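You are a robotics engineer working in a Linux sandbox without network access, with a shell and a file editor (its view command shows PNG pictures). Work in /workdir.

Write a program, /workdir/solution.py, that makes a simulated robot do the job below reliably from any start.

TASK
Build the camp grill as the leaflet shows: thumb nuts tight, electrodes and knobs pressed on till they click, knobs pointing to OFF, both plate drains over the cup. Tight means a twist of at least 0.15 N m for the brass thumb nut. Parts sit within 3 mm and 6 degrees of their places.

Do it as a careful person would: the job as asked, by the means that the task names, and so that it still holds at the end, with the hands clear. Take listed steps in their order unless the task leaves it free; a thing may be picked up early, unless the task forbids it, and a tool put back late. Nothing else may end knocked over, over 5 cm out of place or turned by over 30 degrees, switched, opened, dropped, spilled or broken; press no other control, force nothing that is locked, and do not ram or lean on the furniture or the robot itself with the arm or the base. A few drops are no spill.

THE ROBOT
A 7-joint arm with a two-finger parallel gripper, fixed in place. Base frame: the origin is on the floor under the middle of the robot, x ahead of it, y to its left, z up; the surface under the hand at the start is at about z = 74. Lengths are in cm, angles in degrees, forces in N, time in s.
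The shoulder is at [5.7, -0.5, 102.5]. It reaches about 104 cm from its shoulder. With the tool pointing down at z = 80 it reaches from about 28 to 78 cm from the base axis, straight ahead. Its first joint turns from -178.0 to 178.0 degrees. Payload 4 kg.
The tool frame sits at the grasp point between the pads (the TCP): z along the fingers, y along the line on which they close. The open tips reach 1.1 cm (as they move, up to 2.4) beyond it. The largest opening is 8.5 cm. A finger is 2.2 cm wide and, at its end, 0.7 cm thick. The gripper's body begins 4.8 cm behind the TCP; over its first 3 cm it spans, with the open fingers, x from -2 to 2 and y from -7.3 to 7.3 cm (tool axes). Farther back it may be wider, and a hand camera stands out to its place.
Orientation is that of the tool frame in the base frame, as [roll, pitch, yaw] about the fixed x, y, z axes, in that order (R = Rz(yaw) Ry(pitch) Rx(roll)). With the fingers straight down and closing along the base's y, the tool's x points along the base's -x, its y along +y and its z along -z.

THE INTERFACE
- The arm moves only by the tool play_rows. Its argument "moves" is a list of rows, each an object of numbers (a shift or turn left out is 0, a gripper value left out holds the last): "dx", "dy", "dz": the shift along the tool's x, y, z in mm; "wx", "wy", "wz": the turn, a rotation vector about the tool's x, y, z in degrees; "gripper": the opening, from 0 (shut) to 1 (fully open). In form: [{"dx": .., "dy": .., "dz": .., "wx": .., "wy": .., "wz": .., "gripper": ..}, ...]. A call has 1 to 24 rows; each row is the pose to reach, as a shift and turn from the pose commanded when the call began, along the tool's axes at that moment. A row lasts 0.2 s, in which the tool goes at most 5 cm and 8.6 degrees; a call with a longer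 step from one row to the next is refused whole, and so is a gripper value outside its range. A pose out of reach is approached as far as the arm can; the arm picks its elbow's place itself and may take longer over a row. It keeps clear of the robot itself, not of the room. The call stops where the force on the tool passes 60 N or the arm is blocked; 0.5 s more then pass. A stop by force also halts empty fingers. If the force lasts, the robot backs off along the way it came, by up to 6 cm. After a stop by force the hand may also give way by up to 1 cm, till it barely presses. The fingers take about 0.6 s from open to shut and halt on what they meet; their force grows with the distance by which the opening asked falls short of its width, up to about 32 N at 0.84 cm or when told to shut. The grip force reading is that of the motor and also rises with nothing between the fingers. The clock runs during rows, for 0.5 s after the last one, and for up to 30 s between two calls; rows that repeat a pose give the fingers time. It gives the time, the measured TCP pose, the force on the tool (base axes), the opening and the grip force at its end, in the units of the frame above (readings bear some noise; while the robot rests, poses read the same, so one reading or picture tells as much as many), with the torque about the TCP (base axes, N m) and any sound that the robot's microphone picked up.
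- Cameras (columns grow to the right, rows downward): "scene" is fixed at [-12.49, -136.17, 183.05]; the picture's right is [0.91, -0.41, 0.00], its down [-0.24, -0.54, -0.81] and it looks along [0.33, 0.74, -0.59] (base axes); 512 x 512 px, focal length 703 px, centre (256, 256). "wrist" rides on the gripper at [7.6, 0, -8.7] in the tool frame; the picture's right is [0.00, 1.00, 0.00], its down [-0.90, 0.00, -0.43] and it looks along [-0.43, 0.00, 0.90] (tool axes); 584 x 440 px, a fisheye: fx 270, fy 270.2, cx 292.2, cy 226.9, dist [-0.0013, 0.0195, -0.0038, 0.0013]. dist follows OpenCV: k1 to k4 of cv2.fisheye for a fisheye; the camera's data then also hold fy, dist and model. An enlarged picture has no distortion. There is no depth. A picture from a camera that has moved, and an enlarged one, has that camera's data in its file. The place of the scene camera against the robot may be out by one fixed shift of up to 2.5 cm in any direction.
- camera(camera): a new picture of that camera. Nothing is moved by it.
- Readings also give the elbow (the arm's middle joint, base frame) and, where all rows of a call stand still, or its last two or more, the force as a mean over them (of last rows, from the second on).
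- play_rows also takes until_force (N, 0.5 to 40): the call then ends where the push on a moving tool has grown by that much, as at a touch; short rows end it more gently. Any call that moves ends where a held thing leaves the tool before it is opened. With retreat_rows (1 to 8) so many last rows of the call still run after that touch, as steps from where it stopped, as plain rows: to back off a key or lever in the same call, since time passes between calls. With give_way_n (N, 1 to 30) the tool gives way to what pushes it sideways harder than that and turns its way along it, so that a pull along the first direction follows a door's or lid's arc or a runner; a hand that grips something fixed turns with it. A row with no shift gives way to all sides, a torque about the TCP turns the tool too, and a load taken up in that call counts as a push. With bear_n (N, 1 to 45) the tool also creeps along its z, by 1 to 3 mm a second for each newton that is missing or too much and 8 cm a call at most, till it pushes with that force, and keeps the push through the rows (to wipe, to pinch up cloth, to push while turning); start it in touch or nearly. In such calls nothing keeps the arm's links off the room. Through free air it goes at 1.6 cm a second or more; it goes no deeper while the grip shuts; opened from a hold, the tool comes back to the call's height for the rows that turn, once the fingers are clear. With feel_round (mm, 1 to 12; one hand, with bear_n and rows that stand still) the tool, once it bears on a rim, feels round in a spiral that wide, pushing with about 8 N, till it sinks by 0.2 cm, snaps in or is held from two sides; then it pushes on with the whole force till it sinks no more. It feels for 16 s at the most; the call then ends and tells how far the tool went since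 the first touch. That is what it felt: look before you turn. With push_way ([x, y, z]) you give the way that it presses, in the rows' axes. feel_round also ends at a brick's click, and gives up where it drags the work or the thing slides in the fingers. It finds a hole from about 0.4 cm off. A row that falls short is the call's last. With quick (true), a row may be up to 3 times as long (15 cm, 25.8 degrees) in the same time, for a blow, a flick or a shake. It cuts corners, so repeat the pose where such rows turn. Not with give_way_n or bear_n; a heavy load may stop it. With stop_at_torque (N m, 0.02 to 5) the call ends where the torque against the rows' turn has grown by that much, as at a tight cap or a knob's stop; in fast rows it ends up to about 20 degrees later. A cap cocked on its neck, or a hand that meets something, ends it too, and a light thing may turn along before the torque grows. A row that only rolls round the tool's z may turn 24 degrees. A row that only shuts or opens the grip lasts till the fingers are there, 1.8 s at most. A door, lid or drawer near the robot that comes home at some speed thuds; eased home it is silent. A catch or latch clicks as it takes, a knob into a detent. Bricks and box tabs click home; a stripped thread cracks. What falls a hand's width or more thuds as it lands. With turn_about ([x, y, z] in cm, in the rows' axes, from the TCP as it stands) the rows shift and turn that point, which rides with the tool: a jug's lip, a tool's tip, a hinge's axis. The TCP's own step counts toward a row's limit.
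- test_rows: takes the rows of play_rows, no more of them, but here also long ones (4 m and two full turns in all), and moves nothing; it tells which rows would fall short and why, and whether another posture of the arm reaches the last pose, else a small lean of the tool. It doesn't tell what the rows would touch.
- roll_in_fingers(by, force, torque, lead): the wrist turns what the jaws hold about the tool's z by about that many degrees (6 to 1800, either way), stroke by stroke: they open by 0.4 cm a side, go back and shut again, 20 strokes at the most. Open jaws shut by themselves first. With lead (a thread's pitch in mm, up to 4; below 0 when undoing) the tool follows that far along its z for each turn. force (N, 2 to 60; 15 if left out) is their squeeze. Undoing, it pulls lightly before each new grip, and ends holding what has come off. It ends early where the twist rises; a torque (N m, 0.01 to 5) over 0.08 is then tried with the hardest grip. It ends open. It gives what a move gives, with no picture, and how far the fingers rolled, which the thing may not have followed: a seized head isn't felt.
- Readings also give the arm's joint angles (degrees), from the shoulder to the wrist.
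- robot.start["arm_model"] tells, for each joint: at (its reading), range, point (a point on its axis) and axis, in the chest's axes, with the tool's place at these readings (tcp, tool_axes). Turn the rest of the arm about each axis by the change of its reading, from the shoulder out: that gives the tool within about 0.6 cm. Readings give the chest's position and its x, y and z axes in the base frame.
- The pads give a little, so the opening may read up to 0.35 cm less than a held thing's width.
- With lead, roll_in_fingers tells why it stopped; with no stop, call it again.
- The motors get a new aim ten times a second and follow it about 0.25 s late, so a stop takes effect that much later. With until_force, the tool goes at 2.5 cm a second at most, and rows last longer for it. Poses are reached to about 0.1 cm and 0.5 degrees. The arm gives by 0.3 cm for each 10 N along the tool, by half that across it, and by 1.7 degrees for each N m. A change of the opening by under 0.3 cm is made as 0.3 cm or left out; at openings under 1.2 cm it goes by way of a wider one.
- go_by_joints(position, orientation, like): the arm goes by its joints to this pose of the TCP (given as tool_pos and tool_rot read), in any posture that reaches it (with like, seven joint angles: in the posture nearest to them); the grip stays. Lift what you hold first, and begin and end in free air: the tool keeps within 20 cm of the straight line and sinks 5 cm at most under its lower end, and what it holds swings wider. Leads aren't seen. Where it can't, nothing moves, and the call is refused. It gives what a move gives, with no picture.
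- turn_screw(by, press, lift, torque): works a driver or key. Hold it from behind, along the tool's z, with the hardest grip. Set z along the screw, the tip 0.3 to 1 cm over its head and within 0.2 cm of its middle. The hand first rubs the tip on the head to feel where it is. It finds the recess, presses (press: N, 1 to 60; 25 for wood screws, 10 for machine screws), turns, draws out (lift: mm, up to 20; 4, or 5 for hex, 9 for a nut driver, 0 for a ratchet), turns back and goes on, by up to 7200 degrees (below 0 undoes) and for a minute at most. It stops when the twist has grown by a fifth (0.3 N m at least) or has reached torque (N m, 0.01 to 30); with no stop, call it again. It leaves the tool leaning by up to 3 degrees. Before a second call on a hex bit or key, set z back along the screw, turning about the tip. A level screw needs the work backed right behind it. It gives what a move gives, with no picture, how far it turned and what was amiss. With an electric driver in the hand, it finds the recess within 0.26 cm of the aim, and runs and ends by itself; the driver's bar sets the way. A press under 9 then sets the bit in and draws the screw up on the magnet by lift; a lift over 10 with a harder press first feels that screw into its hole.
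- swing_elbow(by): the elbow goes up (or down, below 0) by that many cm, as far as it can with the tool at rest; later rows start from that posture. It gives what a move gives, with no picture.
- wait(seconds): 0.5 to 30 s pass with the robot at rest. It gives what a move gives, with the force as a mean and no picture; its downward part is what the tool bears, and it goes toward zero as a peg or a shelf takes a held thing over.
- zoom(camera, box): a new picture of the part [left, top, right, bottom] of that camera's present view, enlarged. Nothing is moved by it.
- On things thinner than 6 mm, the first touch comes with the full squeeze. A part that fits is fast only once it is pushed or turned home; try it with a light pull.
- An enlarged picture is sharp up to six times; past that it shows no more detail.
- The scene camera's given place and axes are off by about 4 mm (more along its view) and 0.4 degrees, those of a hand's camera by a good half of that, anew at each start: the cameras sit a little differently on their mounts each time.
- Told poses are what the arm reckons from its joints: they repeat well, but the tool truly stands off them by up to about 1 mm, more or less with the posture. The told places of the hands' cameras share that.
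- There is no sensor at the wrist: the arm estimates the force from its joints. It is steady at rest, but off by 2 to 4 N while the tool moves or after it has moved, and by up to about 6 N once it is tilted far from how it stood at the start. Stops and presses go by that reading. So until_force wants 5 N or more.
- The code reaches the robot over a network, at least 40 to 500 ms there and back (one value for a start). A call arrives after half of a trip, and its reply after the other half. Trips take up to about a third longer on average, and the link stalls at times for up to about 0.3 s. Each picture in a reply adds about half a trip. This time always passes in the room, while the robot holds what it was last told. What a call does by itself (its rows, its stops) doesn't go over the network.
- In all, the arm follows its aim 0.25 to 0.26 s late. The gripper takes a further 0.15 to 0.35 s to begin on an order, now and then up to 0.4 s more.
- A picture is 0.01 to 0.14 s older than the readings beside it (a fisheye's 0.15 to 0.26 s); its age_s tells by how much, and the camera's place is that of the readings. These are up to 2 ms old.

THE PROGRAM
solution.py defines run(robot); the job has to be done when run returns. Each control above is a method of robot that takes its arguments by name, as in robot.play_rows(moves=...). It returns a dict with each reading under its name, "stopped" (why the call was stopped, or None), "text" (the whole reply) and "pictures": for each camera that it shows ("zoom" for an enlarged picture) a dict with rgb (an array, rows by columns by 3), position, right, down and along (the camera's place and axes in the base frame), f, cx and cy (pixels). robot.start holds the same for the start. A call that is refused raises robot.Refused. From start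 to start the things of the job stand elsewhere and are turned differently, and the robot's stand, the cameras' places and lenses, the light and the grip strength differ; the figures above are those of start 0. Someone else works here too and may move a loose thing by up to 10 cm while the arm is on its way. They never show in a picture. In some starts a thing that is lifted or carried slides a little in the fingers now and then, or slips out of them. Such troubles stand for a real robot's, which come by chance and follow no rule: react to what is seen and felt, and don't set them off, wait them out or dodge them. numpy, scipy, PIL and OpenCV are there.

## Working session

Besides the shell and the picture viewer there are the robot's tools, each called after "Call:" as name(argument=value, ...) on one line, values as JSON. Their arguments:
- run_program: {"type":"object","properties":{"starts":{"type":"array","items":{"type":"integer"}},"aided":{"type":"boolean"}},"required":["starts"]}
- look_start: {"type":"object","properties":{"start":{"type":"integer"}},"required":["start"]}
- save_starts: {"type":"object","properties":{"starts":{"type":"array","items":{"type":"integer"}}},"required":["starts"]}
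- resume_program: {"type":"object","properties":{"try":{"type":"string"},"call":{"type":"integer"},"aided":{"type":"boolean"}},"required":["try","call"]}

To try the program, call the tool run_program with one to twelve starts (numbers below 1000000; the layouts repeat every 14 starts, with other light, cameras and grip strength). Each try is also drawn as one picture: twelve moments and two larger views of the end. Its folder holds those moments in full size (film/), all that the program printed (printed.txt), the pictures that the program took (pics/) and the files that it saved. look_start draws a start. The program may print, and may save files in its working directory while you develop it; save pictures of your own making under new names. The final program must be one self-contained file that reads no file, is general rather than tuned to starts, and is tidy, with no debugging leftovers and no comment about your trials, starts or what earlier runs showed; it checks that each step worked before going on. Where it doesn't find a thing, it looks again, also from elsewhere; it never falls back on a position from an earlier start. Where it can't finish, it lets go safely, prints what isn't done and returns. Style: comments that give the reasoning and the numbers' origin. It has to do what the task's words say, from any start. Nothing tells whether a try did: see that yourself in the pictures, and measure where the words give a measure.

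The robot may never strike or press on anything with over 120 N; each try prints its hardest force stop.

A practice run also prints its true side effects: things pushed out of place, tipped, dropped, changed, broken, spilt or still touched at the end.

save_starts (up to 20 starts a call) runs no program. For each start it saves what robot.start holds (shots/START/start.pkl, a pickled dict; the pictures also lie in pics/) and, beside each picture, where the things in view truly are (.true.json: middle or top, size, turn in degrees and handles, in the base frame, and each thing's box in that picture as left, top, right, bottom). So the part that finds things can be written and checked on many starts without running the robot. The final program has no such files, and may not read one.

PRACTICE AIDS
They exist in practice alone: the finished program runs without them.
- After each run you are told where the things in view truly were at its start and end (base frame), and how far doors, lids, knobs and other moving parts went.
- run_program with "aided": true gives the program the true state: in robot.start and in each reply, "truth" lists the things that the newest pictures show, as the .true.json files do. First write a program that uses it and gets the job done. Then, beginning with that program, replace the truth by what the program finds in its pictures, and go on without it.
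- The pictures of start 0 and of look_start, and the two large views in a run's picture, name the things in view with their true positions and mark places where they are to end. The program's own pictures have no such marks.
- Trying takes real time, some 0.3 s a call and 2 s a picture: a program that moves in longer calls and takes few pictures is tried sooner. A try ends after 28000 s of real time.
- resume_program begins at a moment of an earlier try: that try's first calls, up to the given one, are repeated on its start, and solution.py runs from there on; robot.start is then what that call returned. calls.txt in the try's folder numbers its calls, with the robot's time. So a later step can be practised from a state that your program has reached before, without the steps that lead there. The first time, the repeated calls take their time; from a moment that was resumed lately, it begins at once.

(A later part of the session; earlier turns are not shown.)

```bash
cd /workdir && cat src/f_plans.py; sed -n 1,120p src/g_search.py
```

```text
# ---------------------------------------------------------------- grasps, and the moves that take a thing to its place

class Grasp:
    """A tool pose in a thing's frame, on a part of it that is `width` across. `cost` ranks it among the others."""

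    def __init__(self, point, camera_heading, lean, width, lowest, cost=0.0, rest=np.eye(4), final=True, roll=0.0, slack=0.9):
        # A lean turns the tool about the closing line, above 0 with the camera up. The pads' lowest corner comes down
        # to `lowest`, and the stretch of the pads that lies at the point's height is centred on the point.
        R = hand_down(camera_heading) @ rot(EY, lean)
        end, ahead = tip(width), towards(camera_heading)
        outline = np.array([(-1.1, 0, end - PAD_LENGTH), (-1.1, 0, end), (1.1, 0, end), (1.1, 0, end - PAD_LENGTH)]) @ R.T
        outline = np.linspace(outline, np.roll(outline, -1, axis=0), 80).reshape(-1, 3)
        lift = lowest - outline[:, 2].min()
        along = outline[np.abs(outline[:, 2] + lift - point[2]) < 0.03] @ ahead
        place = np.array([point[0], point[1], lift]) - (along.min() + along.max()) / 2 * ahead
        self.pose = inv(rest) @ turned(pose(R, place), rot(ahead, roll), np.array(point))
        self.width, self.final, self.roll = width, final, abs(roll)
        self.gap = width + slack  # the opening on the way in and out
        self.cost = cost + abs(lean) / 10 + abs(roll) / 3


def plate_grasps(s):
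    """A side wall is pinched down to the plate's floor, abreast of its weight. The inner one is free only for the first plate."""
    walls = [((-s * 7.4, 0.6, 1.9), 90, 0), ((s * 7.4, 0.6, 1.9), 90, 6)] + [((0, 9.35, 1.9), 0, 10)] * (s > 0)  # ribs run up to the back wall
    return [Grasp(point, way + turn, lean, 0.35, 1.1, cost + abs(lean) / 10)
            for point, way, cost in walls for turn in (0, 180) for lean in (0, 10, -10, 20, 30)]


def guard_grasps():
    return [Grasp((-lean / 15, 0, 7.0), 0, lean, 0.3, 6.0, abs(lean) / 30, slack=1.9) for lean in (0, 15, -15, 30, 40)]


# Grasps that are not `final` cannot set the part into the grill; they serve to fetch it from afar or to turn it.
GRASPS = {
    'burner': [Grasp((0, y, 0), way, lean, 1.8, lowest, cost + (y < -1) * 2 + (way < 0) * 2, roll=roll) for y in (-0.9, -3) for way in (90, -90)
               for lean in (0, -12, 12, -25, 25) for roll, lowest, cost in ((0, -0.65, 0), (0, -0.4, 1), (-6, -0.4, 1), (6, -0.4, 1))],
    'nut': [Grasp((0, 0, 1.5), 0, 0, 2.15, 0.95)] + [Grasp((0, 0, 1.3), 0, lean, 2.15, 0.3, final=False) for lean in (-15, 15, 30, 42, 54)],
    # Lying, the electrode is taken from over its pin, so that the hand is still above it once it stands.
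    'electrode': [Grasp((0, y, 0.65), -90 * np.sign(lean), lean, 1.3, 0.12, cost - abs(lean) / 10, LYING)
                  for lean, y, cost in ((-40, 1.2, 1), (-35, 1.25, 1.5), (50, 1.05, 1), (57, 1.05, 1.5))] +
                 [Grasp((0, 0.85, 0.65), way, lean, 1.3, 0.15, 0, LYING, False) for way in (90, -90) for lean in (0, -15, 15, 30, 42)] +
                 [Grasp((0, 0, 1.0), 0, lean, 1.3, 0.3) for lean in (0, 12, 24)] +
                 [Grasp((0, 0.85, 0.65), way, 0, 1.3, 0.35, 0, LYING, False, roll) for way in (90, -90) for roll in (-10, 10)],
    'tent': [Grasp((0, y, 0.7), 90, lean, 4.82, lowest, abs(y) / 2 + cost, slack=slack) for y in (0, -1.6, 1.6) for lean in (0, -12, 15, 30)
             for lowest, slack, cost in ((0.15, 1.0, 0), (0.4, 0.6, 4))],
    'knob': [Grasp((0, -0.1, 2.3), way, lean, 1.14, 1.78, final=abs(lean) < 20) for way in (90, -90) for lean in (0, 15, 30)] +
            [Grasp((0, 0, 0.6), way, lean, 3.82, 0.15, 2, final=False) for way in range(0, 360, 45) for lean in (0, 20, 35, 48)],
    'cup': [Grasp((0, 0, 3.0), 90, lean, 5.6, 2.3) for lean in (0, 12)] +
           [Grasp((0, 0, 2.5), way, lean, width, 1.5, 1, final=False) for way, width in ((90, 5.6), (0, 3.8)) for lean in (0, 20, 35, 48)],
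    'flat plate': plate_grasps(1), 'ribbed plate': plate_grasps(-1),
    'back guard': guard_grasps(), 'side guard': guard_grasps(),
    # First the rack's outer cheeks, with the pads' tips stopping short of the guard behind; then the inner ones, for when it is empty.
    'rack': [Grasp((x, y, 1.4), 90, lean, 1.6, 0.15) for x in (-4, 4) for lean, y in ((30, -5.15), (42, -5.3))] +
            [Grasp((x, y, 1.5), 90, lean, 1.6, 0.8, final=False) for x in (-4, 4) for y in (-1.75, 1.75) for lean in (0, 15, 30, 42)],
    'cradle': [Grasp((0, y, 1.05), 0, lean, 0.8, 0.68) for y in (-3, 3) for lean in (0, 15, 30)],  # by the middle of a cross bar
    'block': [Grasp((0, 0, 1.2), 0, lean, 4.0, 0.4) for lean in (0, 15, 30)],
}
# How many turns about its own z leave a thing the same.
TWINS = {'nut': 6, 'electrode': 24, 'tent': 2, 'cup': 2, 'back guard': 2, 'side guard': 2, 'rack': 2, 'cradle': 2, 'block': 2}
HOVER = 7.0
RUN_UP = 4.0  # the fingers come at a fallen part along their own length, from this far

# One pick and place. `base` is the box or the wooden block where the part ends up in one of them, and None on the table.
Move = collections.namedtuple('Move', 'grasp start end base')


def backed(tool):
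    return shifted(tool, -RUN_UP * tool[:3, 2])


def effort(model, relief, tool, opening):
    """What it costs to have the hand at a pose, for being near things or near the joints' limits; infinite where it cannot be."""
    ease = min(model.ease(tool), model.ease(shifted(tool, HOVER * EZ)))
    room = relief.room(tool, opening) if ease > 0 else None
    return np.inf if room is None else 4 * (0.8 - room) + max(0, 25 - ease) / 6 + abs(model.polar(tool)[5]) / 300


def holds(model, relief, kind, place, final=False, fallen=False):
    """For each grasp that works on a thing at this place: its cost there, and the twin of the pose that goes with it."""
    count, found = TWINS.get(kind, 1), {}
    # A guard has 4 degrees of play in its rack and its clips; leaning it by 3 lets the arm reach 2 cm further.
    place, leans = (upright(place), (0, -3, 3)) if kind in GUARDS and angle(place[:3, 2], EZ) < 8 else (place, (0,))
    twins = [(place @ pose(rot(EZ, 360 * k / count) @ rot(EX, lean)), abs(lean)) for k in range(count) for lean in leans]
    for index, grasp in enumerate(GRASPS[kind]):
        for T, extra in twins if grasp.final or not final else ():
            tool = T @ grasp.pose
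            roll = abs(angle(tool[:3, 1], EZ) - 90)
            if tool[2, 2] < 0.1 and relief.room(backed(tool), grasp.gap) is not None if fallen else roll < grasp.roll + 7.5 and tool[2, 2] < -0.5:
                cost = grasp.cost / 2 + extra + effort(model, relief, tool, grasp.gap) + fallen * roll / 15
                if cost < found.get(index, (np.inf,))[0]:
                    found[index] = cost, T
    return found


def bare_spots(world, model, relief, thing):
    """Four places in easy reach with room for the fingers, preferably where the table was seen to be free of unlisted things."""
    reach, spots = np.linalg.norm((world.bare - model.column)[:, :2], axis=1), []
    disc = np.concatenate([circle(0, 0, 0.1, r) for r in np.arange(0, min(thing.shape.radius, 3.5) + 3, 1.5)])
    for spot in world.bare[np.argsort(np.abs(reach - 56) + 0.15 * np.linalg.norm(world.bare - thing.middle, axis=1) + 10 * ~world.plain)]:
        if len(spots) < 4 and all(np.linalg.norm(spot - other) > 9 for other in spots) and relief.above(spot + disc, 1.6) > 0:
            spots.append(spot)
    return spots


def fits_in(relief, kind, T, margin=0.8):
    return relief.above(apply(T, thing_cloud(kind)), margin) > -0.2


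def resting_places(world, model, relief, thing):
    """Where a thing may be set down on its way, to be taken afresh: on the table, or an electrode in the block."""
    rest = LYING if thing.kind == 'electrode' else flat_pose(0, 0, -thing.shape.corners[:, 2].min())
    spots = [] if thing.kind in GUARDS else bare_spots(world, model, relief, thing)
    places = [flat_pose(*spot, heading(spot - model.column) + yaw) @ rest for spot in spots for yaw in range(0, 360, 45)]
    # Slanting pads reach a little below the electrode's shoulder, so it is left to sink the last bit by itself.
    holes = [(stand.pose @ flat_pose(x, 0, BLOCK_TOP + 0.5), stand) for stand in world.all('block') for x in (-BLOCK_HOLE_X, BLOCK_HOLE_X)]
    return [(T, None) for T in places if fits_in(relief, thing.kind, T, 1.6)] + \
        [(T, stand) for T, stand in holes if thing.kind == 'electrode' and relief.above(T[None, :3, 3], 0.4) > 0]


def plan(world, model, thing, goal):
    """The cheapest chain of moves that brings a thing to its goal, as (cost, moves); each move costs 6 by itself."""
    relief = world.relief(thing)
    here, there = holds(model, relief, thing.kind, thing.pose, fallen=thing.fallen), holds(model, relief, thing.kind, goal, True)

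    def joined(so_far, taken, set_down, base):
        cost, i = min(((taken[i][0] + set_down[i][0] + 6, i) for i in taken if i in set_down), default=(np.inf, None))
        return so_far[0] + cost, [] if i is None else so_far[1] + [Move(GRASPS[thing.kind][i], taken[i][1], set_down[i][1], base)]

    def cheapest(chains):
        return min(chains, key=lambda chain: chain[0])

    best = joined((0, []), here, there, world.box)
    if best[0] > 13 and here and there:
        stops = [(holds(model, relief, thing.kind, T), base) for T, base in resting_places(world, model, relief, thing)]
        once = [joined((0, []), here, *stop) for stop in stops]
        twice = [cheapest(joined(chain, before[0], *stop) for chain, before in zip(once, stops)) for stop in stops]
        best = cheapest([best] + [joined(chain, stop[0], there, world.box) for chain, stop in zip(once + twice, stops * 2)])
    return best if np.isfinite(best[0]) else (np.inf, [])


def pair_up(world, model, places):
    """Pairs the loose parts of a step with its open places, as (cost, part, index of the place); 99 stands for no way."""
    loose = world.loose(dict(places))
    costs = {(thing, i): min(99, plan(world, model, thing, world.box.pose @ T)[0])
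             for thing in loose for i, (kind, T) in enumerate(places) if thing.kind == kind}
    pairings = [[(costs.get((thing, i), 999), thing, i) for i, thing in enumerate(order)] for order in itertools.permutations(loose, len(places))]
    return sorted(min(pairings, key=lambda pairs: sum(pair[0] for pair in pairs)), key=lambda pair: pair[0])


def nearer_place(world, model, rack, guards):
    """The shortest clear slide that keeps the rack on the table and lets the hand reach all of its guards, as a move."""
    relief = world.relief(rack, *guards)
    here = holds(model, relief, 'rack', rack.pose, True)
    points = np.concatenate([apply(thing.pose, thing_cloud(thing.kind)) for thing in [rack] + guards]) + 0.1 * EZ
    home = heading(model.column - rack.middle)
    slides = itertools.product(range(6, 27, 2), range(-75, 76, 15), range(-45, 46, 15))
    for far, way, turn in sorted(slides, key=lambda x: x[0] + abs(x[2]) / 4 + abs(x[1]) / 50):
        T = shifted(turned(rack.pose, rot(EZ, turn), rack.middle), far * towards(home + way))
        if world.on_table(apply(T, rack.shape.corners), -1).all() and \
                all(any(model.ease(shifted(T @ inv(rack.pose) @ upright(guard.pose) @ half @ grasp.pose, HOVER * EZ)) > 0
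                        for grasp in GRASPS[guard.kind][:3] for half in HALF_TURNS) for guard in guards[::-1]) and \
                all(relief.above(apply(between(rack.pose, T, t) @ inv(rack.pose), points), 1.6) > 0 for t in np.linspace(0.3, 1, 8)):
            there = holds(model, relief, 'rack', T)
            for i in sorted(here, key=lambda i: here[i][0]):
                if i in there:
                    return Move(GRASPS['rack'][i], here[i][1], T @ inv(rack.pose) @ here[i][1], None)
    raise Trouble('the rack cannot be brought into reach')


def way_home(world, model, stand, home):
    """The slide that takes an empty stand furthest back to where it stood, now that the guards are up; after a mishap, the next best."""
    relief, slides = world.relief(stand), []
    for i, (cost, start) in holds(model, relief, stand.kind, stand.pose).items():
        grasp, end = GRASPS[stand.kind][i], min((home @ T for T in HALF_TURNS), key=lambda T: angle(T[:3, 0], start[:3, 0]))
        for share in (0.25, 0.5, 0.75, 1):
            cost = max(cost, effort(model, relief, between(start, end, share) @ grasp.pose, grasp.gap))
            slides += [(cost - 20 * share, Move(grasp, start, between(start, end, share), None))] if np.isfinite(cost) else []
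    if not slides:
        raise Trouble(f'the hand cannot get at the {stand.kind}')
    return sorted(slides, key=lambda slide: slide[0])[stand.mishaps % len(slides)][1]


# The leaflet's steps 2 to 9: the parts of each, with their poses in the box's frame.
STEPS = {
    'burners on their studs': [('burner', flat_pose(s * BURNER_X, STUD_Y - TAB_HOLE_Y, BURNER_Z)) for s in (-1, 1)],
    'thumb nuts tight': [('nut', flat_pose(s * BURNER_X, STUD_Y, BURNER_Z + 0.2)) for s in (-1, 1)],
    'electrodes clicked in': [('electrode', flat_pose(s * SOCKET_X, SOCKET_Y, SOCKET_TOP)) for s in (-1, 1)],
    'heat tents on their saddles': [('tent', flat_pose(s * BURNER_X, 0.11, SADDLE_TOP)) for s in (-1, 1)],
    'knobs clicked on at OFF': [('knob', flat_pose(s * STEM_X, STEM_Y, DECK_TOP + 0.53)) for s in (-1, 1)],
    'drip cup in its recess': [('cup', flat_pose(0, RECESS_Y, RECESS_FLOOR))],
    'plates draining over the cup': [(kind, flat_pose(s * 7.7, 2.08, RIM_TOP - 0.8)) for kind, s in (('flat plate', -1), ('ribbed plate', 1))],
    'wind guards in their clips': [('back guard', flat_pose(0, BACK_SLOT_Y, CLIP_FLOOR))] +
                                  [('side guard', flat_pose(s * SIDE_SLOT_X, SIDE_SLOT_Y, CLIP_FLOOR, 90)) for s in (-1, 1)],
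}


# ---------------------------------------------------------------- finding a fallen part, however it lies

def sphere(count):
    """Evenly spread directions, a golden angle apart."""
    z, turn = 1 - (2 * np.arange(count) + 1) / count, 2.39996 * np.arange(count)
    return np.c_[np.sqrt(1 - z * z) * np.cos(turn), np.sqrt(1 - z * z) * np.sin(turn), z]


def lattice(step, *halves):
    return step * np.array(list(itertools.product(*(np.arange(-round(half / step), round(half / step) + 1) for half in halves))))


ASPECTS, SLANTS, SAMPLES = sphere(300), 12, 48
CHANCE = 0.25  # the share of a wrong outline that happens to lie on edges
# Only its ports tell a burner's top from its underside.
PORT_SPOTS = np.array([apply(T, 0.02 * EZ) for T in PORTS])
CLOSE_SIGNS = {**SIGNS, 'burner': [('hole', PORT_SPOTS), ('~hole', PORT_SPOTS * (1, 1, -1))], 'electrode': []}


@functools.lru_cache(16)
def aspects(kind):
    """For each of the ASPECTS: some points on the edges that show from there, their tangents, and the edges' whole length."""
    shape, samples, lengths = SHAPES[kind], [], []
    for direction in ASPECTS:
        eye = shape.middle + direction * (14 + shape.radius)
        index = shape.facing(eye)
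        index = index[~shape.hides(shape.points[index], eye)]
        length = np.cumsum(shape.weights[index] * np.linalg.norm(np.cross(shape.tangents[index], direction), axis=1))
        samples.append(index[np.searchsorted(length, (np.arange(SAMPLES) + 0.5) / SAMPLES * length[-1])])
        lengths.append(length[-1] * shape.spacing)
    return (shape.points - shape.middle).astype(np.float32)[samples], shape.tangents.astype(np.float32)[samples], np.float32(lengths)


class Traces:
    """The edges of an enlarged picture that no known thing explains, with the distance to the nearest one of each slant."""

    def __init__(self, picture, world, kind):
        self.picture, self.kind = picture, kind
        gx, gy = picture.slopes
        rows, columns = np.indices(gx.shape[:2])
        # Grain and shadows are put down: an edge counts in full only next to the part's own colour.
        self.own = picture.colours['brass' if kind == 'nut' else 'neutral']
        weight = 20 * np.maximum(cv2.dilate(cv2.blur(self.own, (3, 3)), np.ones((7, 7))), 0.4 * (kind != 'nut'))[..., None]
        self.found = cv2.Canny((gx * weight).astype(np.int16), (gy * weight).astype(np.int16), 20 * 1.6, 20 * 3.2, L2gradient=True) > 0
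        self.found &= world.on_table(picture.on_level(np.stack([columns, rows], -1), world.level), 4)
        for shape, T, _ in picture.blockers[:1] + [(thing.shape, thing.pose, 0) for thing in world.all('leaflet')]:
            self.found &= ~covered_by(picture, shape, T, 5)
        self.slant = SLANTS * (0.5 + np.arctan2(2 * (gx * gy).sum(2), (gx * gx - gy * gy).sum(2)) / (2 * np.pi))
        for thing in world.things:
            picture.blockers[1:] = [(other.shape, other.pose, -0.02) for other in world.things if other is not thing]
            self.found &= ~self.along(Edges(thing.shape, thing.pose, picture, 0, 9999), thing.shape.spacing, 0.2)
        picture.blockers[1:] = [(other.shape, other.pose, 0.03) for other in world.things]
        self.distance = np.array([cv2.distanceTransform((~self.found | (np.abs(wrap(self.slant - k, SLANTS)) > 1.3)).astype(np.uint8),
                                                        cv2.DIST_L2, 3) for k in range(SLANTS)])
        self.distance[:, [0, -1]] = self.distance[:, :, [0, -1]] = 999

    def along(self, edges, spacing, width, chosen=True):
        """A mask of the pixels that lie on a band along one of the chosen model edges and share its slant."""
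        bands, tangents = np.zeros((SLANTS, *self.slant.shape), np.uint8), edges.across[:, ::-1] * (-1, 1)
        ends = np.rint(edges.pixels[:, None] + 0.6 * spacing * edges.scale * np.stack([tangents, -tangents], 1)).astype(np.int32)
        slants = SLANTS * np.arctan2(tangents[:, 1], tangents[:, 0]) / np.pi
        for k, band in enumerate(bands):
            cv2.polylines(band, ends[chosen & (np.abs(wrap(slants - k, SLANTS)) < 2)], False, 1, int(2.5 + width * edges.scale))
        return np.take_along_axis(bands, np.rint(self.slant).astype(int)[None] % SLANTS, 0)[0] > 0

    def scale(self, points):
        return self.picture.focal[0] / apply(inv(self.picture.pose), points)[..., 2].clip(3)

    def amount(self, points, radius):
        """The length of the edges within a radius of each point."""
        total, scales = cv2.integral(self.found.astype(np.uint8)), self.scale(points)
        (x0, y0), (x1, y1) = ((self.picture.pixel(points) + s * scales[:, None] * radius).clip(0, self.found.shape[::-1]).astype(int).T
                              for s in (-1, 1))
        return (total[y1, x1] - total[y0, x1] - total[y1, x0] + total[y0, x0]) / scales

    def outlines(self, turns, middles):
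        """For many poses at once: the slants, rows and columns of points on the part's edges, and the length of those."""
        (points, tangents, lengths), picture = aspects(self.kind), self.picture
        axes = picture.pose[:3, :3]
        aspect = (((picture.eye - middles)[..., None, :] @ turns)[:, 0] @ ASPECTS.T).argmax(1)
        to_camera = np.float32(turns.transpose(0, 2, 1) @ axes)
        q, t = points[aspect] @ to_camera + np.float32((middles - picture.eye) @ axes)[..., None, :], tangents[aspect] @ to_camera
        u, v = (q[..., i] / q[..., 2].clip(1) for i in (0, 1))
        slants = np.rint(SLANTS / np.pi * np.arctan2(t[..., 1] - v * t[..., 2], t[..., 0] - u * t[..., 2])).astype(int) % SLANTS
        return slants, picture.centre[1] + picture.focal[1] * v, picture.centre[0] + picture.focal[0] * u, lengths[aspect]

    def match(self, turns, middles, blur):
        slants, *places, lengths = self.outlines(turns, middles)
        rows, columns = ((place + 0.5).clip(0, size - 1).astype(int) for place, size in zip(places, self.found.shape))
        return (np.maximum(0, 1 - self.distance[slants, rows, columns] / (1.5 + blur * self.scale(middles[:, None]))).mean(1) - CHANCE) * lengths

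    def match_round(self, turns, anchor, shifts, step):
        """The same for each turn at each of some shifts from an anchor; these are small enough to only slide the outline about."""
        cell = step * self.scale(anchor)
        moves = np.rint((self.picture.pixel(anchor + shifts) - self.picture.pixel(anchor)) / cell).astype(int).clip(-15, 15)
        half = np.abs(moves).max()
        rows, columns = (np.arange(0, size - 0.5, cell).round().astype(int) for size in self.found.shape)
        maps = (5.4 * (1 - self.distance[:, rows][:, :, columns] / (1.5 + 1.3 * cell))).clip(0).astype(np.uint8)  # 48 fives fit a byte
        windows = np.lib.stride_tricks.sliding_window_view(np.pad(maps, [(0, 0)] + [(2 * half + 1,) * 2] * 2), (2 * half + 1,) * 2, (1, 2))
        slants, *places, lengths = self.outlines(turns, anchor)
        rows, columns = ((place / cell + half + 1.5).clip(0, size - 1).astype(int) for place, size in zip(places, windows.shape[1:]))
        total = windows[slants, rows, columns].sum(1, dtype=np.uint8)[:, moves[:, 1] + half, moves[:, 0] + half]
        return (total / np.float32(5 * SAMPLES) - CHANCE) * lengths[:, None]

    def evidence(self, T):
        """The edges that the part explains in this pose, less a share of those that it lacks, against the usual length of its edges."""
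        shape = SHAPES[self.kind]
        edges = Edges(shape, T, self.picture, 0, 9999)
        explained = (self.found & self.along(edges, shape.spacing, 0.06, edges.support() > 0.35)).sum() / edges.scale
        # An outline round bare wood has only borrowed its edges; but a guard may be edge on, or mirror the table.
        filled = 1 if self.kind in GUARDS else ramp(cv2.mean(self.own, outline_of(self.picture, shape.solids, T))[0], -0.08, 0.25)
        return filled * (explained - 0.3 * shape.spacing * edges.weights @ (1 - edges.support())) / aspects(self.kind)[2].mean()


def anchors(traces, relief, radius, spacing, middle, span):
    """The points of a lattice, on or just over the relief, round which the pictures show most unexplained edges."""
    points = np.array([(*(middle[:2] + xy), relief.level + z) for xy in lattice(spacing, span, span)
                       for z in np.arange(0.3 + 0.35 * spacing, 12, 0.7 * spacing)])
```

```bash
cd /workdir && sed -n 121,200p src/g_search.py; cat src/h_fallen.py
```

```text
    disc = np.concatenate([circle(0, 0, 0, share * (radius + 0.35 * spacing), 12) for share in (0, 0.5, 1)])
    points = points[[relief.above(point + disc, 1.6) < min(radius, 6) + 0.35 * spacing for point in points]]
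    amount = np.mean([np.sqrt(np.minimum(trace.amount(points, radius + 0.3 * spacing) / radius, 12)) for trace in traces], axis=0)
    best = np.argsort(-amount)[:60]
    return points[best[amount[best] > 1]]


def distinct(scores, turns, middles, radius, apart, most, share):
    """The best few of many poses that differ from each other; no one place gets more than a share of them."""
    spots = middles[:, None] + turns.transpose(0, 2, 1)[:, 1:] * radius * [[0.4], [0.7]]
    free, chosen = np.ones(len(scores), bool), []
    while free.any() and len(chosen) < most:
        chosen.append(np.flatnonzero(free)[scores[free].argmax()])
        free &= np.linalg.norm(spots - spots[chosen[-1]], axis=2).max(1) > apart
        same_place = np.linalg.norm(middles - middles[chosen[-1]], axis=1) < 3
        if same_place[chosen].sum() >= share * most:
            free &= ~same_place
    return turns[chosen], middles[chosen]


def search(kind, pictures, world, middle, span, expected=None):
    """Things of a kind within `span` of a point, as (evidence, thing), the best first; an expected pose wins a close call.

    Turns 15 degrees apart are tried on a lattice about as coarse; the best are jiggled uphill with ever less blur, and then fitted.
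    """
    shape, rng = SHAPES[kind], np.random.default_rng(0)
    traces = [Traces(picture, world, kind) for picture in coloured(pictures, world.wood)]
    step = min(0.14 * shape.radius, 1.0)
    spacing = min(11 * step, 7)
    shifts = lattice(step, spacing / 2, spacing / 2, 0.35 * spacing)
    turns = np.array([align(EZ, up) @ rot(EZ, spin) for up in sphere(170) for spin in np.arange(0, 360 / TWINS.get(kind, 1), 15)])
    alike = np.reshape([thing.middle for thing in world.things if thing.kind.split()[-1] == kind.split()[-1]], (-1, 1, 3))

    def possible(points):
        """Which middles are over the table, and not those of a part that is listed already."""
        return (np.linalg.norm(points - alike, axis=-1) > 1.3).all(0) & (apply(inv(world.edge), points)[..., 1] > -0.2)

    tried, relief, share = [], world.relief(), 1 if span < 10 else 0.35
    for anchor in anchors(traces, relief, shape.radius, spacing, middle, span):
        scores = sum(trace.match_round(turns, anchor, shifts, step) for trace in traces)
        best = np.argsort(-scores.max(1))[:150]
        tried.append((scores[best].max(1), turns[best], anchor + shifts[scores[best].argmax(1)]))
    if not tried:
        return []
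    scores, turns, middles = (np.concatenate(x) for x in zip(*tried))
    for size, count in ((1, 300), (0.6, 150), (0.35, 60), (0.2, 30), (0.1, 15)):
        turns, middles = distinct(np.where(possible(middles), scores, -99), turns, middles, shape.radius, 1.5 * step, count, share)
        for _ in range(4):
            jiggle = size * rng.normal(size=(len(turns), 20, 6)) * np.linspace(0, 1, 20)[:, None]
            turns = Rotation.from_rotvec(9 * jiggle[..., 3:].reshape(-1, 3), degrees=True).as_matrix() @ np.repeat(turns, 20, 0)
            middles = (middles[:, None] + 0.6 * step * jiggle[..., :3]).reshape(-1, 3)
            scores = sum(trace.match(turns, middles, 1.3 * step * size) for trace in traces)
            best = scores.reshape(-1, 20).argmax(1) + np.arange(0, len(turns), 20)
            scores, turns, middles = scores[best], turns[best], middles[best]

    def weighed(R, place):
        thing = Thing(kind, fit(shape, pose(R, place - R @ shape.middle), pictures, np.diag([0.3 * step] * 3 + [3] * 3))[0])
        signs = signs_shown(thing, pictures, CLOSE_SIGNS) / 0.6 ** len(CLOSE_SIGNS.get(kind, ()))  # hidden signs count as 1
        afloat = ramp(relief.above(apply(thing.pose, thing_cloud(kind)), 0.8), 1.5, 3)  # a stand that is not on the maps is lower
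        sunk = ramp(world.level - thing.corners[:, 2].min(), 0.7, 1.5)  # depth is told to about 0.5 cm
        return np.mean([trace.evidence(thing.pose) for trace in traces]) * np.sqrt(signs) * (1 - afloat) * (1 - sunk), thing

    found = [weighed(*guess) for guess in zip(*distinct(scores, turns, middles, shape.radius, 2 * step, 8, share))]
    # Most parts look much the same after a half turn about one of their axes.
    best = max(found, key=lambda x: x[0])[1]
    found += [weighed(best.pose[:3, :3] @ rot(axis, 180), best.middle) for axis in np.eye(3)]
    if expected is not None:
        evidence, thing = weighed(expected[:3, :3], apply(expected, shape.middle))
        found.append((1.15 * evidence, thing))
    return sorted((x for x in found if possible(x[1].middle).all()), key=lambda x: -x[0])


# ---------------------------------------------------------------- setting a fallen part right

def across(point, width, axis=EZ, step=10):
    """Pinches on a round part, all about its axis."""
    return [(point, rot(axis, turn) @ EX, width, 0) for turn in range(0, 180, step)]


# Where a part can be pinched, however it lies: the middle between the pads, the closing line, the width, and a cost.
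PINCHES = {
    'nut': across((0, 0, 1.35), 2.27, step=30) + [((0, 0, 1.0), EZ, 2.0, 1)],
    'knob': across((0, 0, 0.5), 3.82) + [((0, 0, 2.25), EX, 1.14, 1), ((0, 0, 1.375), EZ, 2.75, 1)],
    'electrode': [(*pinch[:3], 4 * abs(z - 0.85)) for z in (0.85, 0.35, 1.35) for pinch in across((0, 0, z), 1.3)] + [((0, 0, 0.35), EZ, 3.3, 3)],
    'burner': [(*pinch[:3], abs(y + 0.9) / 2) for y in (-0.9, -3.5, 1.8, -6) for pinch in across((0, y, 0), 1.8, EY)],
    # Across the whole tent; or on its skirt, on its roof, or from the roof to the skirt's edge.
    'tent': [((s * x, y, z), (s * axis[0], 0, axis[1]), width, cost + abs(y) / 2) for y in (0, -2, 2, -3.8, 3.8)
             for x, z, axis, width, cost in ((0, 0.6, (1, 0), 4.82, 0), (2.31, 0.4, (1, 0), 0.2, 3), (1.2, 1.51, (0.41, 0.91), 0.2, 2),
                                             (2.3, 0.55, (0.41, 0.91), 1.06, 4)) for s in (1, -1)[:1 + (x > 0)]],
    'cup': [((0, 0, z), axis, width, abs(z - 1.8)) for z in (1.8, 2.6, 1.0) for axis, width in ((EX, 5.6), (EY, 3.8))] +
           [(s * half * axis + 2.8 * EZ, axis, 0.28, 2) for s in (-1, 1) for axis, half in ((EX, 2.66), (EY, 1.76))],
}
# The ways in which a part can rest: one of its axes and that axis's angle from upright; by how many degrees it may be off when it is
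# let go; and how many more moves it then takes till it lies as it came. The hand turns a part by little over a quarter turn in one move.
RESTS = {
    'nut': [(EZ, 0, 10, 0), (EZ, 90, 15, 1), (EZ, 180, 20, 2)],
    'knob': [(EZ, 0, 35, 0), (EZ, 135, 15, 1.2), (EZ, 90, 8, 1), (EZ, 180, 8, 2)],
    'electrode': [(EZ, 90, 25, 0)],
    'burner': [(EZ, 0, 12, 0), (EY, 0, 1.5, 1), (EY, 90, 10, 2)],
    'tent': [(EZ, 0, 25, 0), (EY, 0, 2.5, 1), (-EY, 0, 2.5, 1), (EZ, 157, 35, 2)],
    'cup': [(EZ, 0, 15, 0), (EZ, 180, 15, 2)] + [(s * axis, 0, 15, 1) for s in (-1, 1) for axis in (EX, EY)],
}
ATTITUDES = np.array([rot(EX, roll) @ hand_down(0) @ rot(EY, lean) for roll in np.arange(-30, 31, 1.5) for lean in np.arange(-45, 61, 1.5)])
MOVE_COST = 20


class Pinch:
    """A grasp made to measure for a part as it lies."""

    def __init__(self, T, width, slack):
        self.pose, self.width, self.gap = T, width, round(min(width + slack, FULL_OPENING), 1)


def steadied(thing):
    """A small part's tilt is seen only to some 6 degrees; so one that is that near to a way of resting is taken to rest so."""
    T = thing.pose
    for axis, tilt, _, _ in RESTS[thing.kind] if thing.shape.radius < 4 else ():
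        own = T[:3, :3] @ axis
        if 0 < abs(angle(own, EZ) - tilt) < 8:
            T = turned(T, rot(np.cross(own, EZ), angle(own, EZ) - tilt), thing.middle)
    # An electrode is round, so any side of it may be taken for its top.
    return T @ flat_pose(0, 0, 0, heading(T[2]) + 90) if thing.kind == 'electrode' else T


def pinches(relief, thing, in_reach):
    """Each way to take a part as it lies, as (cost, pinch), with the pads as far onto it as there is room for."""
    # Rubber pads still hold a round part when they stop an eighth of its width short of its middle.
    fits = sorted(itertools.product((0.9, 0.6, 0.3, 0.1, -0.12), (0, -0.5, 0.5), (0.9, 0.5)), key=lambda x: 2 * abs(x[1]) - 3 * x[0] - 3 * x[2])

    def clear(pinch):
        tool, points = thing.pose @ pinch.pose, np.r_[finger_cloud(pinch.gap), WRIST_CLOUD]
        return relief.above(apply(tool, finger_cloud(round(pinch.width, 1))), 0.0) > 0.03 and \
            all(relief.room(T, pinch.gap) is not None for T in (tool, backed(tool))) and \
            all(thing.shape.gap(apply(pinch.pose, points - back * EZ)).min() > 0.12 for back in np.linspace(0, RUN_UP, 4))

    for (point, axis, width, extra), side in itertools.product(PINCHES.get(thing.kind, ()), (-1, 1)):
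        y = side * thing.pose[:3, :3] @ unit(axis)
        down = unit(y[2] * y - EZ)
        for z in [rot(y, lean) @ down for lean in np.arange(-45, 61, 7.5)] if abs(y[2]) < 0.7 else ():
            R = np.c_[np.cross(y, z), y, z]
            for depth, aside, slack in fits if in_reach(pose(R, thing.middle - tip(width) * z)) else ():
                depth *= min(width, 4) if depth < 0 else 1
                pinch = Pinch(inv(thing.pose) @ pose(R, apply(thing.pose, point) + R @ (aside, 0, depth - tip(width))), width, slack)
                if (depth > 0 or 1 < width < 5) and clear(pinch):
                    yield extra + 2 * abs(aside) + 3 * (1.8 - depth - slack) + 20 * max(0, -depth) + 6 * abs(y[2]) + angle(z, -EZ) / 30, pinch
                    break


@functools.lru_cache(16)
def hand_depths(opening):
    """How far the hand needs room under the TCP in each of the ATTITUDES."""
    return np.maximum(0.1 - (finger_cloud(opening) @ ATTITUDES[:, 2].T).min(0), 2.1 - (WRIST_CLOUD @ ATTITUDES[:, 2].T).min(0))


def best_rest(thing, pinch):
    """How a part that is held so is best set down: the cost, and its pose over the origin. It may have to fall the last 1 cm."""
    ups = ATTITUDES[:, 2] @ pinch.pose[:3, :3].T
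    depths = -((thing.shape.corners - pinch.pose[:3, 3]) @ ups.T).min(0)
    fall = (hand_depths(pinch.gap) - depths).clip(0)
    costs = np.full(len(ups), np.inf)
    for axis, tilt, play, moves in RESTS[thing.kind]:
        off = np.abs(np.degrees(np.arccos((ups @ axis).clip(-1, 1))) - tilt) / play
        costs = np.minimum(costs, np.where((off < 1) & (fall < 1), MOVE_COST * moves + 4 * off + 4 * fall + 3 * (1 + ATTITUDES[:, 2, 2]), np.inf))
    i = costs.argmin()
    T = pose(ATTITUDES[i], (depths[i] + fall[i]) * EZ) @ inv(pinch.pose)
    return costs[i], shifted(T, -apply(T, thing.shape.middle) * (1, 1, 0))


def righting(world, model, thing):
    """A move that gets a fallen part out of where it is and nearer to lying as it came, in a list that is empty if there is none."""
    relief, rng = world.relief(thing), np.random.default_rng(thing.mishaps)
    # After a mishap the costs are shuffled a little, so that the same pinch is not tried over and over.
    taken = sorted(((cost + effort(model, relief, thing.pose @ pinch.pose, pinch.gap) + 2 * thing.mishaps * rng.random(), pinch)
                    for cost, pinch in pinches(relief, thing, lambda tool: model.ease(tool) > 0)), key=lambda x: x[0])
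    spots = [flat_pose(*spot, yaw) for spot in bare_spots(world, model, relief, thing) for yaw in range(0, 360, 30)]
    options = [(cost + more, pinch, [spot @ T for spot in spots]) for cost, pinch in taken for more, T in [best_rest(thing, pinch)]]
    best = np.inf, None, []
    for cost, pinch, ends in sorted(options, key=lambda x: x[0]):
        if cost < best[0] - 1:
            ends = [(effort(model, relief, T @ pinch.pose, pinch.gap), T) for T in ends
                    if T[2, :3] @ pinch.pose[:3, 2] < -0.45 and fits_in(relief, thing.kind, T, 0.4)]
            best = min([best] + [(cost + more, pinch, ends) for more, _ in ends], key=lambda x: x[0])
    _, pinch, ends = best
    if not ends:
        return []
    # It is set down facing such that the hand can also take it for the move after that.
    later, empty = Thing(thing.kind, ends[0][1]), Relief([], world.edge)
    nexts = [] if best_rest(thing, pinch)[0] < MOVE_COST else \
        sorted(((cost + best_rest(later, other)[0], other) for cost, other in pinches(empty, later, lambda tool: True)), key=lambda x: x[0])[:60]
    end = min(ends, key=lambda end: end[0] + min([99] + [cost + effort(model, relief, end[1] @ other.pose, other.gap) for cost, other in nexts]))[1]
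    return [Move(pinch, thing.pose, end, None)]


# A guard that lies flat gives the fingers no hold till its top edge juts out over the table's: by 2.6 cm, of which the pads take 2.
# Two fingertips far apart slide it there. They press 1.2 cm behind its middle, and can turn it by 10 degrees in each 2.5 cm.
FLAT = pose(rot(EX, 90), (0, 4, 0.15))  # the middle over the origin, the top edge toward -y
PRESSES = [pose(hand_down(way), (0, 1.2, 0.3 + tip(FULL_OPENING))) for way in (90, -90)]
TOW_ORIGIN, TOW_STEP, TOW_SIZE = np.array([-60, 1.4, 0]), np.array([2.5, 2.5, 10]), (49, 26, 36)


class Towing:
    """For a guard lying flat at each place of a grid: what the rest of its way to the table's edge costs, and where that leads next."""

    def __init__(self, world, model, guard, goal):
        self.world, self.model, self.guard, self.relief = world, model, guard, world.relief(guard)
        self.start = flat_pose(*guard.middle[:2], world.level, heading(guard.pose[:3, 2]) + 90)
        nodes = np.indices(TOW_SIZE).reshape(3, -1).T
        self.places = np.array([world.edge @ flat_pose(x, y, 0, turn) for x, y, turn in TOW_ORIGIN + TOW_STEP * nodes])
        costs = np.concatenate([self.costs(some) for some in np.array_split(self.places, 20)])
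        steps = np.array([step for step in itertools.product((-1, 0, 1), repeat=3) if any(step[:2])])
        onto = np.array([np.ravel_multi_index((nodes + step).T, TOW_SIZE, ('clip', 'clip', 'wrap')) for step in steps]).T
        weights = costs[onto] * np.linalg.norm(steps * (1, 1, 0.7), axis=1)
        there, ends = holds(model, self.relief, guard.kind, goal, True), {}
        for i in np.flatnonzero((nodes[:, 1] == 0) & (abs(wrap(10 * nodes[:, 2])) <= 10)):
            here = holds(model, self.relief, guard.kind, self.places[i] @ FLAT, fallen=True)
            ends[i] = min([1e6] + [costs[i] + 4 * (here[k][0] + there[k][0]) for k in here if k in there])
        # The ways are found backward, from one more node that stands for the guard's being in the hand.
        links = np.r_[weights.ravel(), list(ends.values())], np.r_[onto.ravel(), list(ends)]
        graph = csr_matrix((*links, np.r_[len(steps) * np.arange(len(nodes) + 1), len(links[0])]), (len(nodes) + 1,) * 2)
        self.totals, self.nexts = dijkstra(graph, True, len(nodes), True)

    def node(self, place):
        return np.linalg.norm((self.places - place)[:, :2], axis=(1, 2)).argmin()

    def costs(self, places):
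        """What it costs to slide the guard through each of these places; all is allowed at some price, since it has to start where it lies."""
        def hits(points, margin):
            points = points @ places[:, :3, :3].transpose(0, 2, 1) + places[:, None, :3, 3]
            return (self.relief.under(points, margin) > points[..., 2]).mean(1)

        sheet, middles = apply(FLAT, thing_cloud(self.guard.kind)) + 0.2 * EZ, places[:, :3, 3]
        hand, outward = np.r_[finger_cloud(FULL_OPENING)[::60], WRIST_CLOUD[::20]], (middles - self.model.column) * (1, 1, 0)
        # The last joint cannot bring the camera within 20 degrees of facing the robot.
        cramped = np.all([(hits(apply(press, hand), 1.6) > 0) | ((places[:, :3, :3] @ press[:3, 0] * unit(outward)).sum(1) < -0.94)
                          for press in PRESSES], axis=0)
        awkward = 30 * cramped + 10 * (abs(np.linalg.norm(outward, axis=1) - 49) - 20).clip(0) + 6 * ~self.world.on_table(middles, -6)
        return 1 + 30 * hits(sheet, 1.6) + 600 * hits(sheet, 0.0) + awkward

    def cost_by(self, by):
        """The cost of the way that begins with a straight stroke; that counts half, so that a long one in the right direction wins."""
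        places = np.array([shifted(self.start, t * by) for t in (0.25, 0.5, 0.75, 1)])
        return self.costs(places).mean() * np.linalg.norm(by) / TOW_STEP[0] / 2 + self.totals[self.node(places[-1])]

    def stretch(self):
        """The hand's poses for the next stretch of the way; none if the guard cannot be slid with two fingertips."""
        way = [self.node(self.start)]
        while self.nexts[way[-1]] < len(self.places):
            way.append(self.nexts[way[-1]])
        way = way[1:] or way
        # The last few steps are a stretch of their own, so that the guard is seen once more before it gets to the edge.
        way = [self.start, *self.places[way if len(way) < 5 else way[:-3][:9]]]
        stretch = max((list(itertools.takewhile(lambda T: np.isfinite(effort(self.model, self.relief, T, FULL_OPENING)), (T @ press for T in way)))
                       for press in PRESSES), key=len)
        flat = (np.percentile(self.guard.corners[:, 2], (0, 100)) < self.world.level + np.array([0.4, 2.2])).all()
        return stretch if flat and len(stretch) > 1 and not self.world.has_tried(self.guard, (stretch[-1] - stretch[0])[:3, 3]) else []


def shove(world, model, thing, towing):
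    """For a part that the hand cannot get round: the first and last pose of a stroke with shut fingertips that draws it into the open."""
    relief, whole, rng = world.relief(thing), world.relief(), np.random.default_rng(thing.mishaps)
    points, tips = apply(thing.pose, thing_cloud(thing.kind)), finger_cloud(0.0)
    bearing, presses = heading(thing.middle - model.column), []
    for point, turn, lean in itertools.product(thing.middle + lattice(0.2 * thing.shape.radius, *[0.6 * thing.shape.radius] * 2, 0),
                                               range(-150, 151, 30), (0, 20, 40)):
        R = rot(EZ, bearing) @ rot(EY, -lean) @ hand_down(turn)
        T = pose(R, point - tip(0) * R[:, 2])
        T = shifted(T, -whole.above(apply(T, tips), 0.0) * EZ)
        if relief.above(apply(T, tips), 0.4) > 0.1 and thing.shape.gap(apply(inv(thing.pose) @ T, tips[tips[:, 2] > 1.5])).min() < 0.3:
            off_middle = np.linalg.norm(point - thing.middle) / thing.shape.radius
            presses.append((8 * off_middle + lean / 10 + effort(model, relief, T, 0.0) + 2 * thing.mishaps * rng.random(), T))
    presses, strokes = [T for cost, T in sorted(presses, key=lambda x: x[0]) if np.isfinite(cost)], []
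    sunk = min(0, relief.above(points, 0.0)) - 0.3
    for far, way in itertools.product((2.5, 5, 8, 12), rng.permutation(12) * 30):
        stages = np.outer(np.arange(0.5, far + 0.1, 0.5), towards(way))
        climb = np.ceil(max(0, *(sunk - relief.above(points + by, 0.0) for by in stages)))
        # The hand works well from 32 to 68 cm out, and a stroke must not take the part further from that.
        before, after = abs(np.linalg.norm((thing.middle + stages[[0, -1]] - model.column)[:, :2], axis=1) - 50)
        if world.on_table(thing.middle + stages[-1], -4) and after < max(18, before) and not world.has_tried(thing, stages[-1]):
            strokes += itertools.islice(((climb, T, stages[-1]) for T in presses[:40]
                                         if all(np.isfinite(effort(model, relief, shifted(T, by), 0.0)) for by in stages[::-2])), 1)
    strokes = [(T, by) for climb, T, by in strokes if climb == min(stroke[0] for stroke in strokes)]

    def opens_up(stroke):
        later = Thing(thing.kind, shifted(thing.pose, 0.7 * stroke[1]))  # it lags behind the fingers
        return any(pinches(relief, later, lambda tool: model.ease(tool) > 0)) or holds(model, relief, thing.kind, later.pose, fallen=True)

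    if not strokes:
        raise Trouble(f'the hand cannot get at the {thing.kind}')
    T, by = min(strokes, key=lambda stroke: towing.cost_by(stroke[1])) if towing else next(filter(opens_up, strokes), strokes[-1])
    return [T, shifted(T, by)]
```

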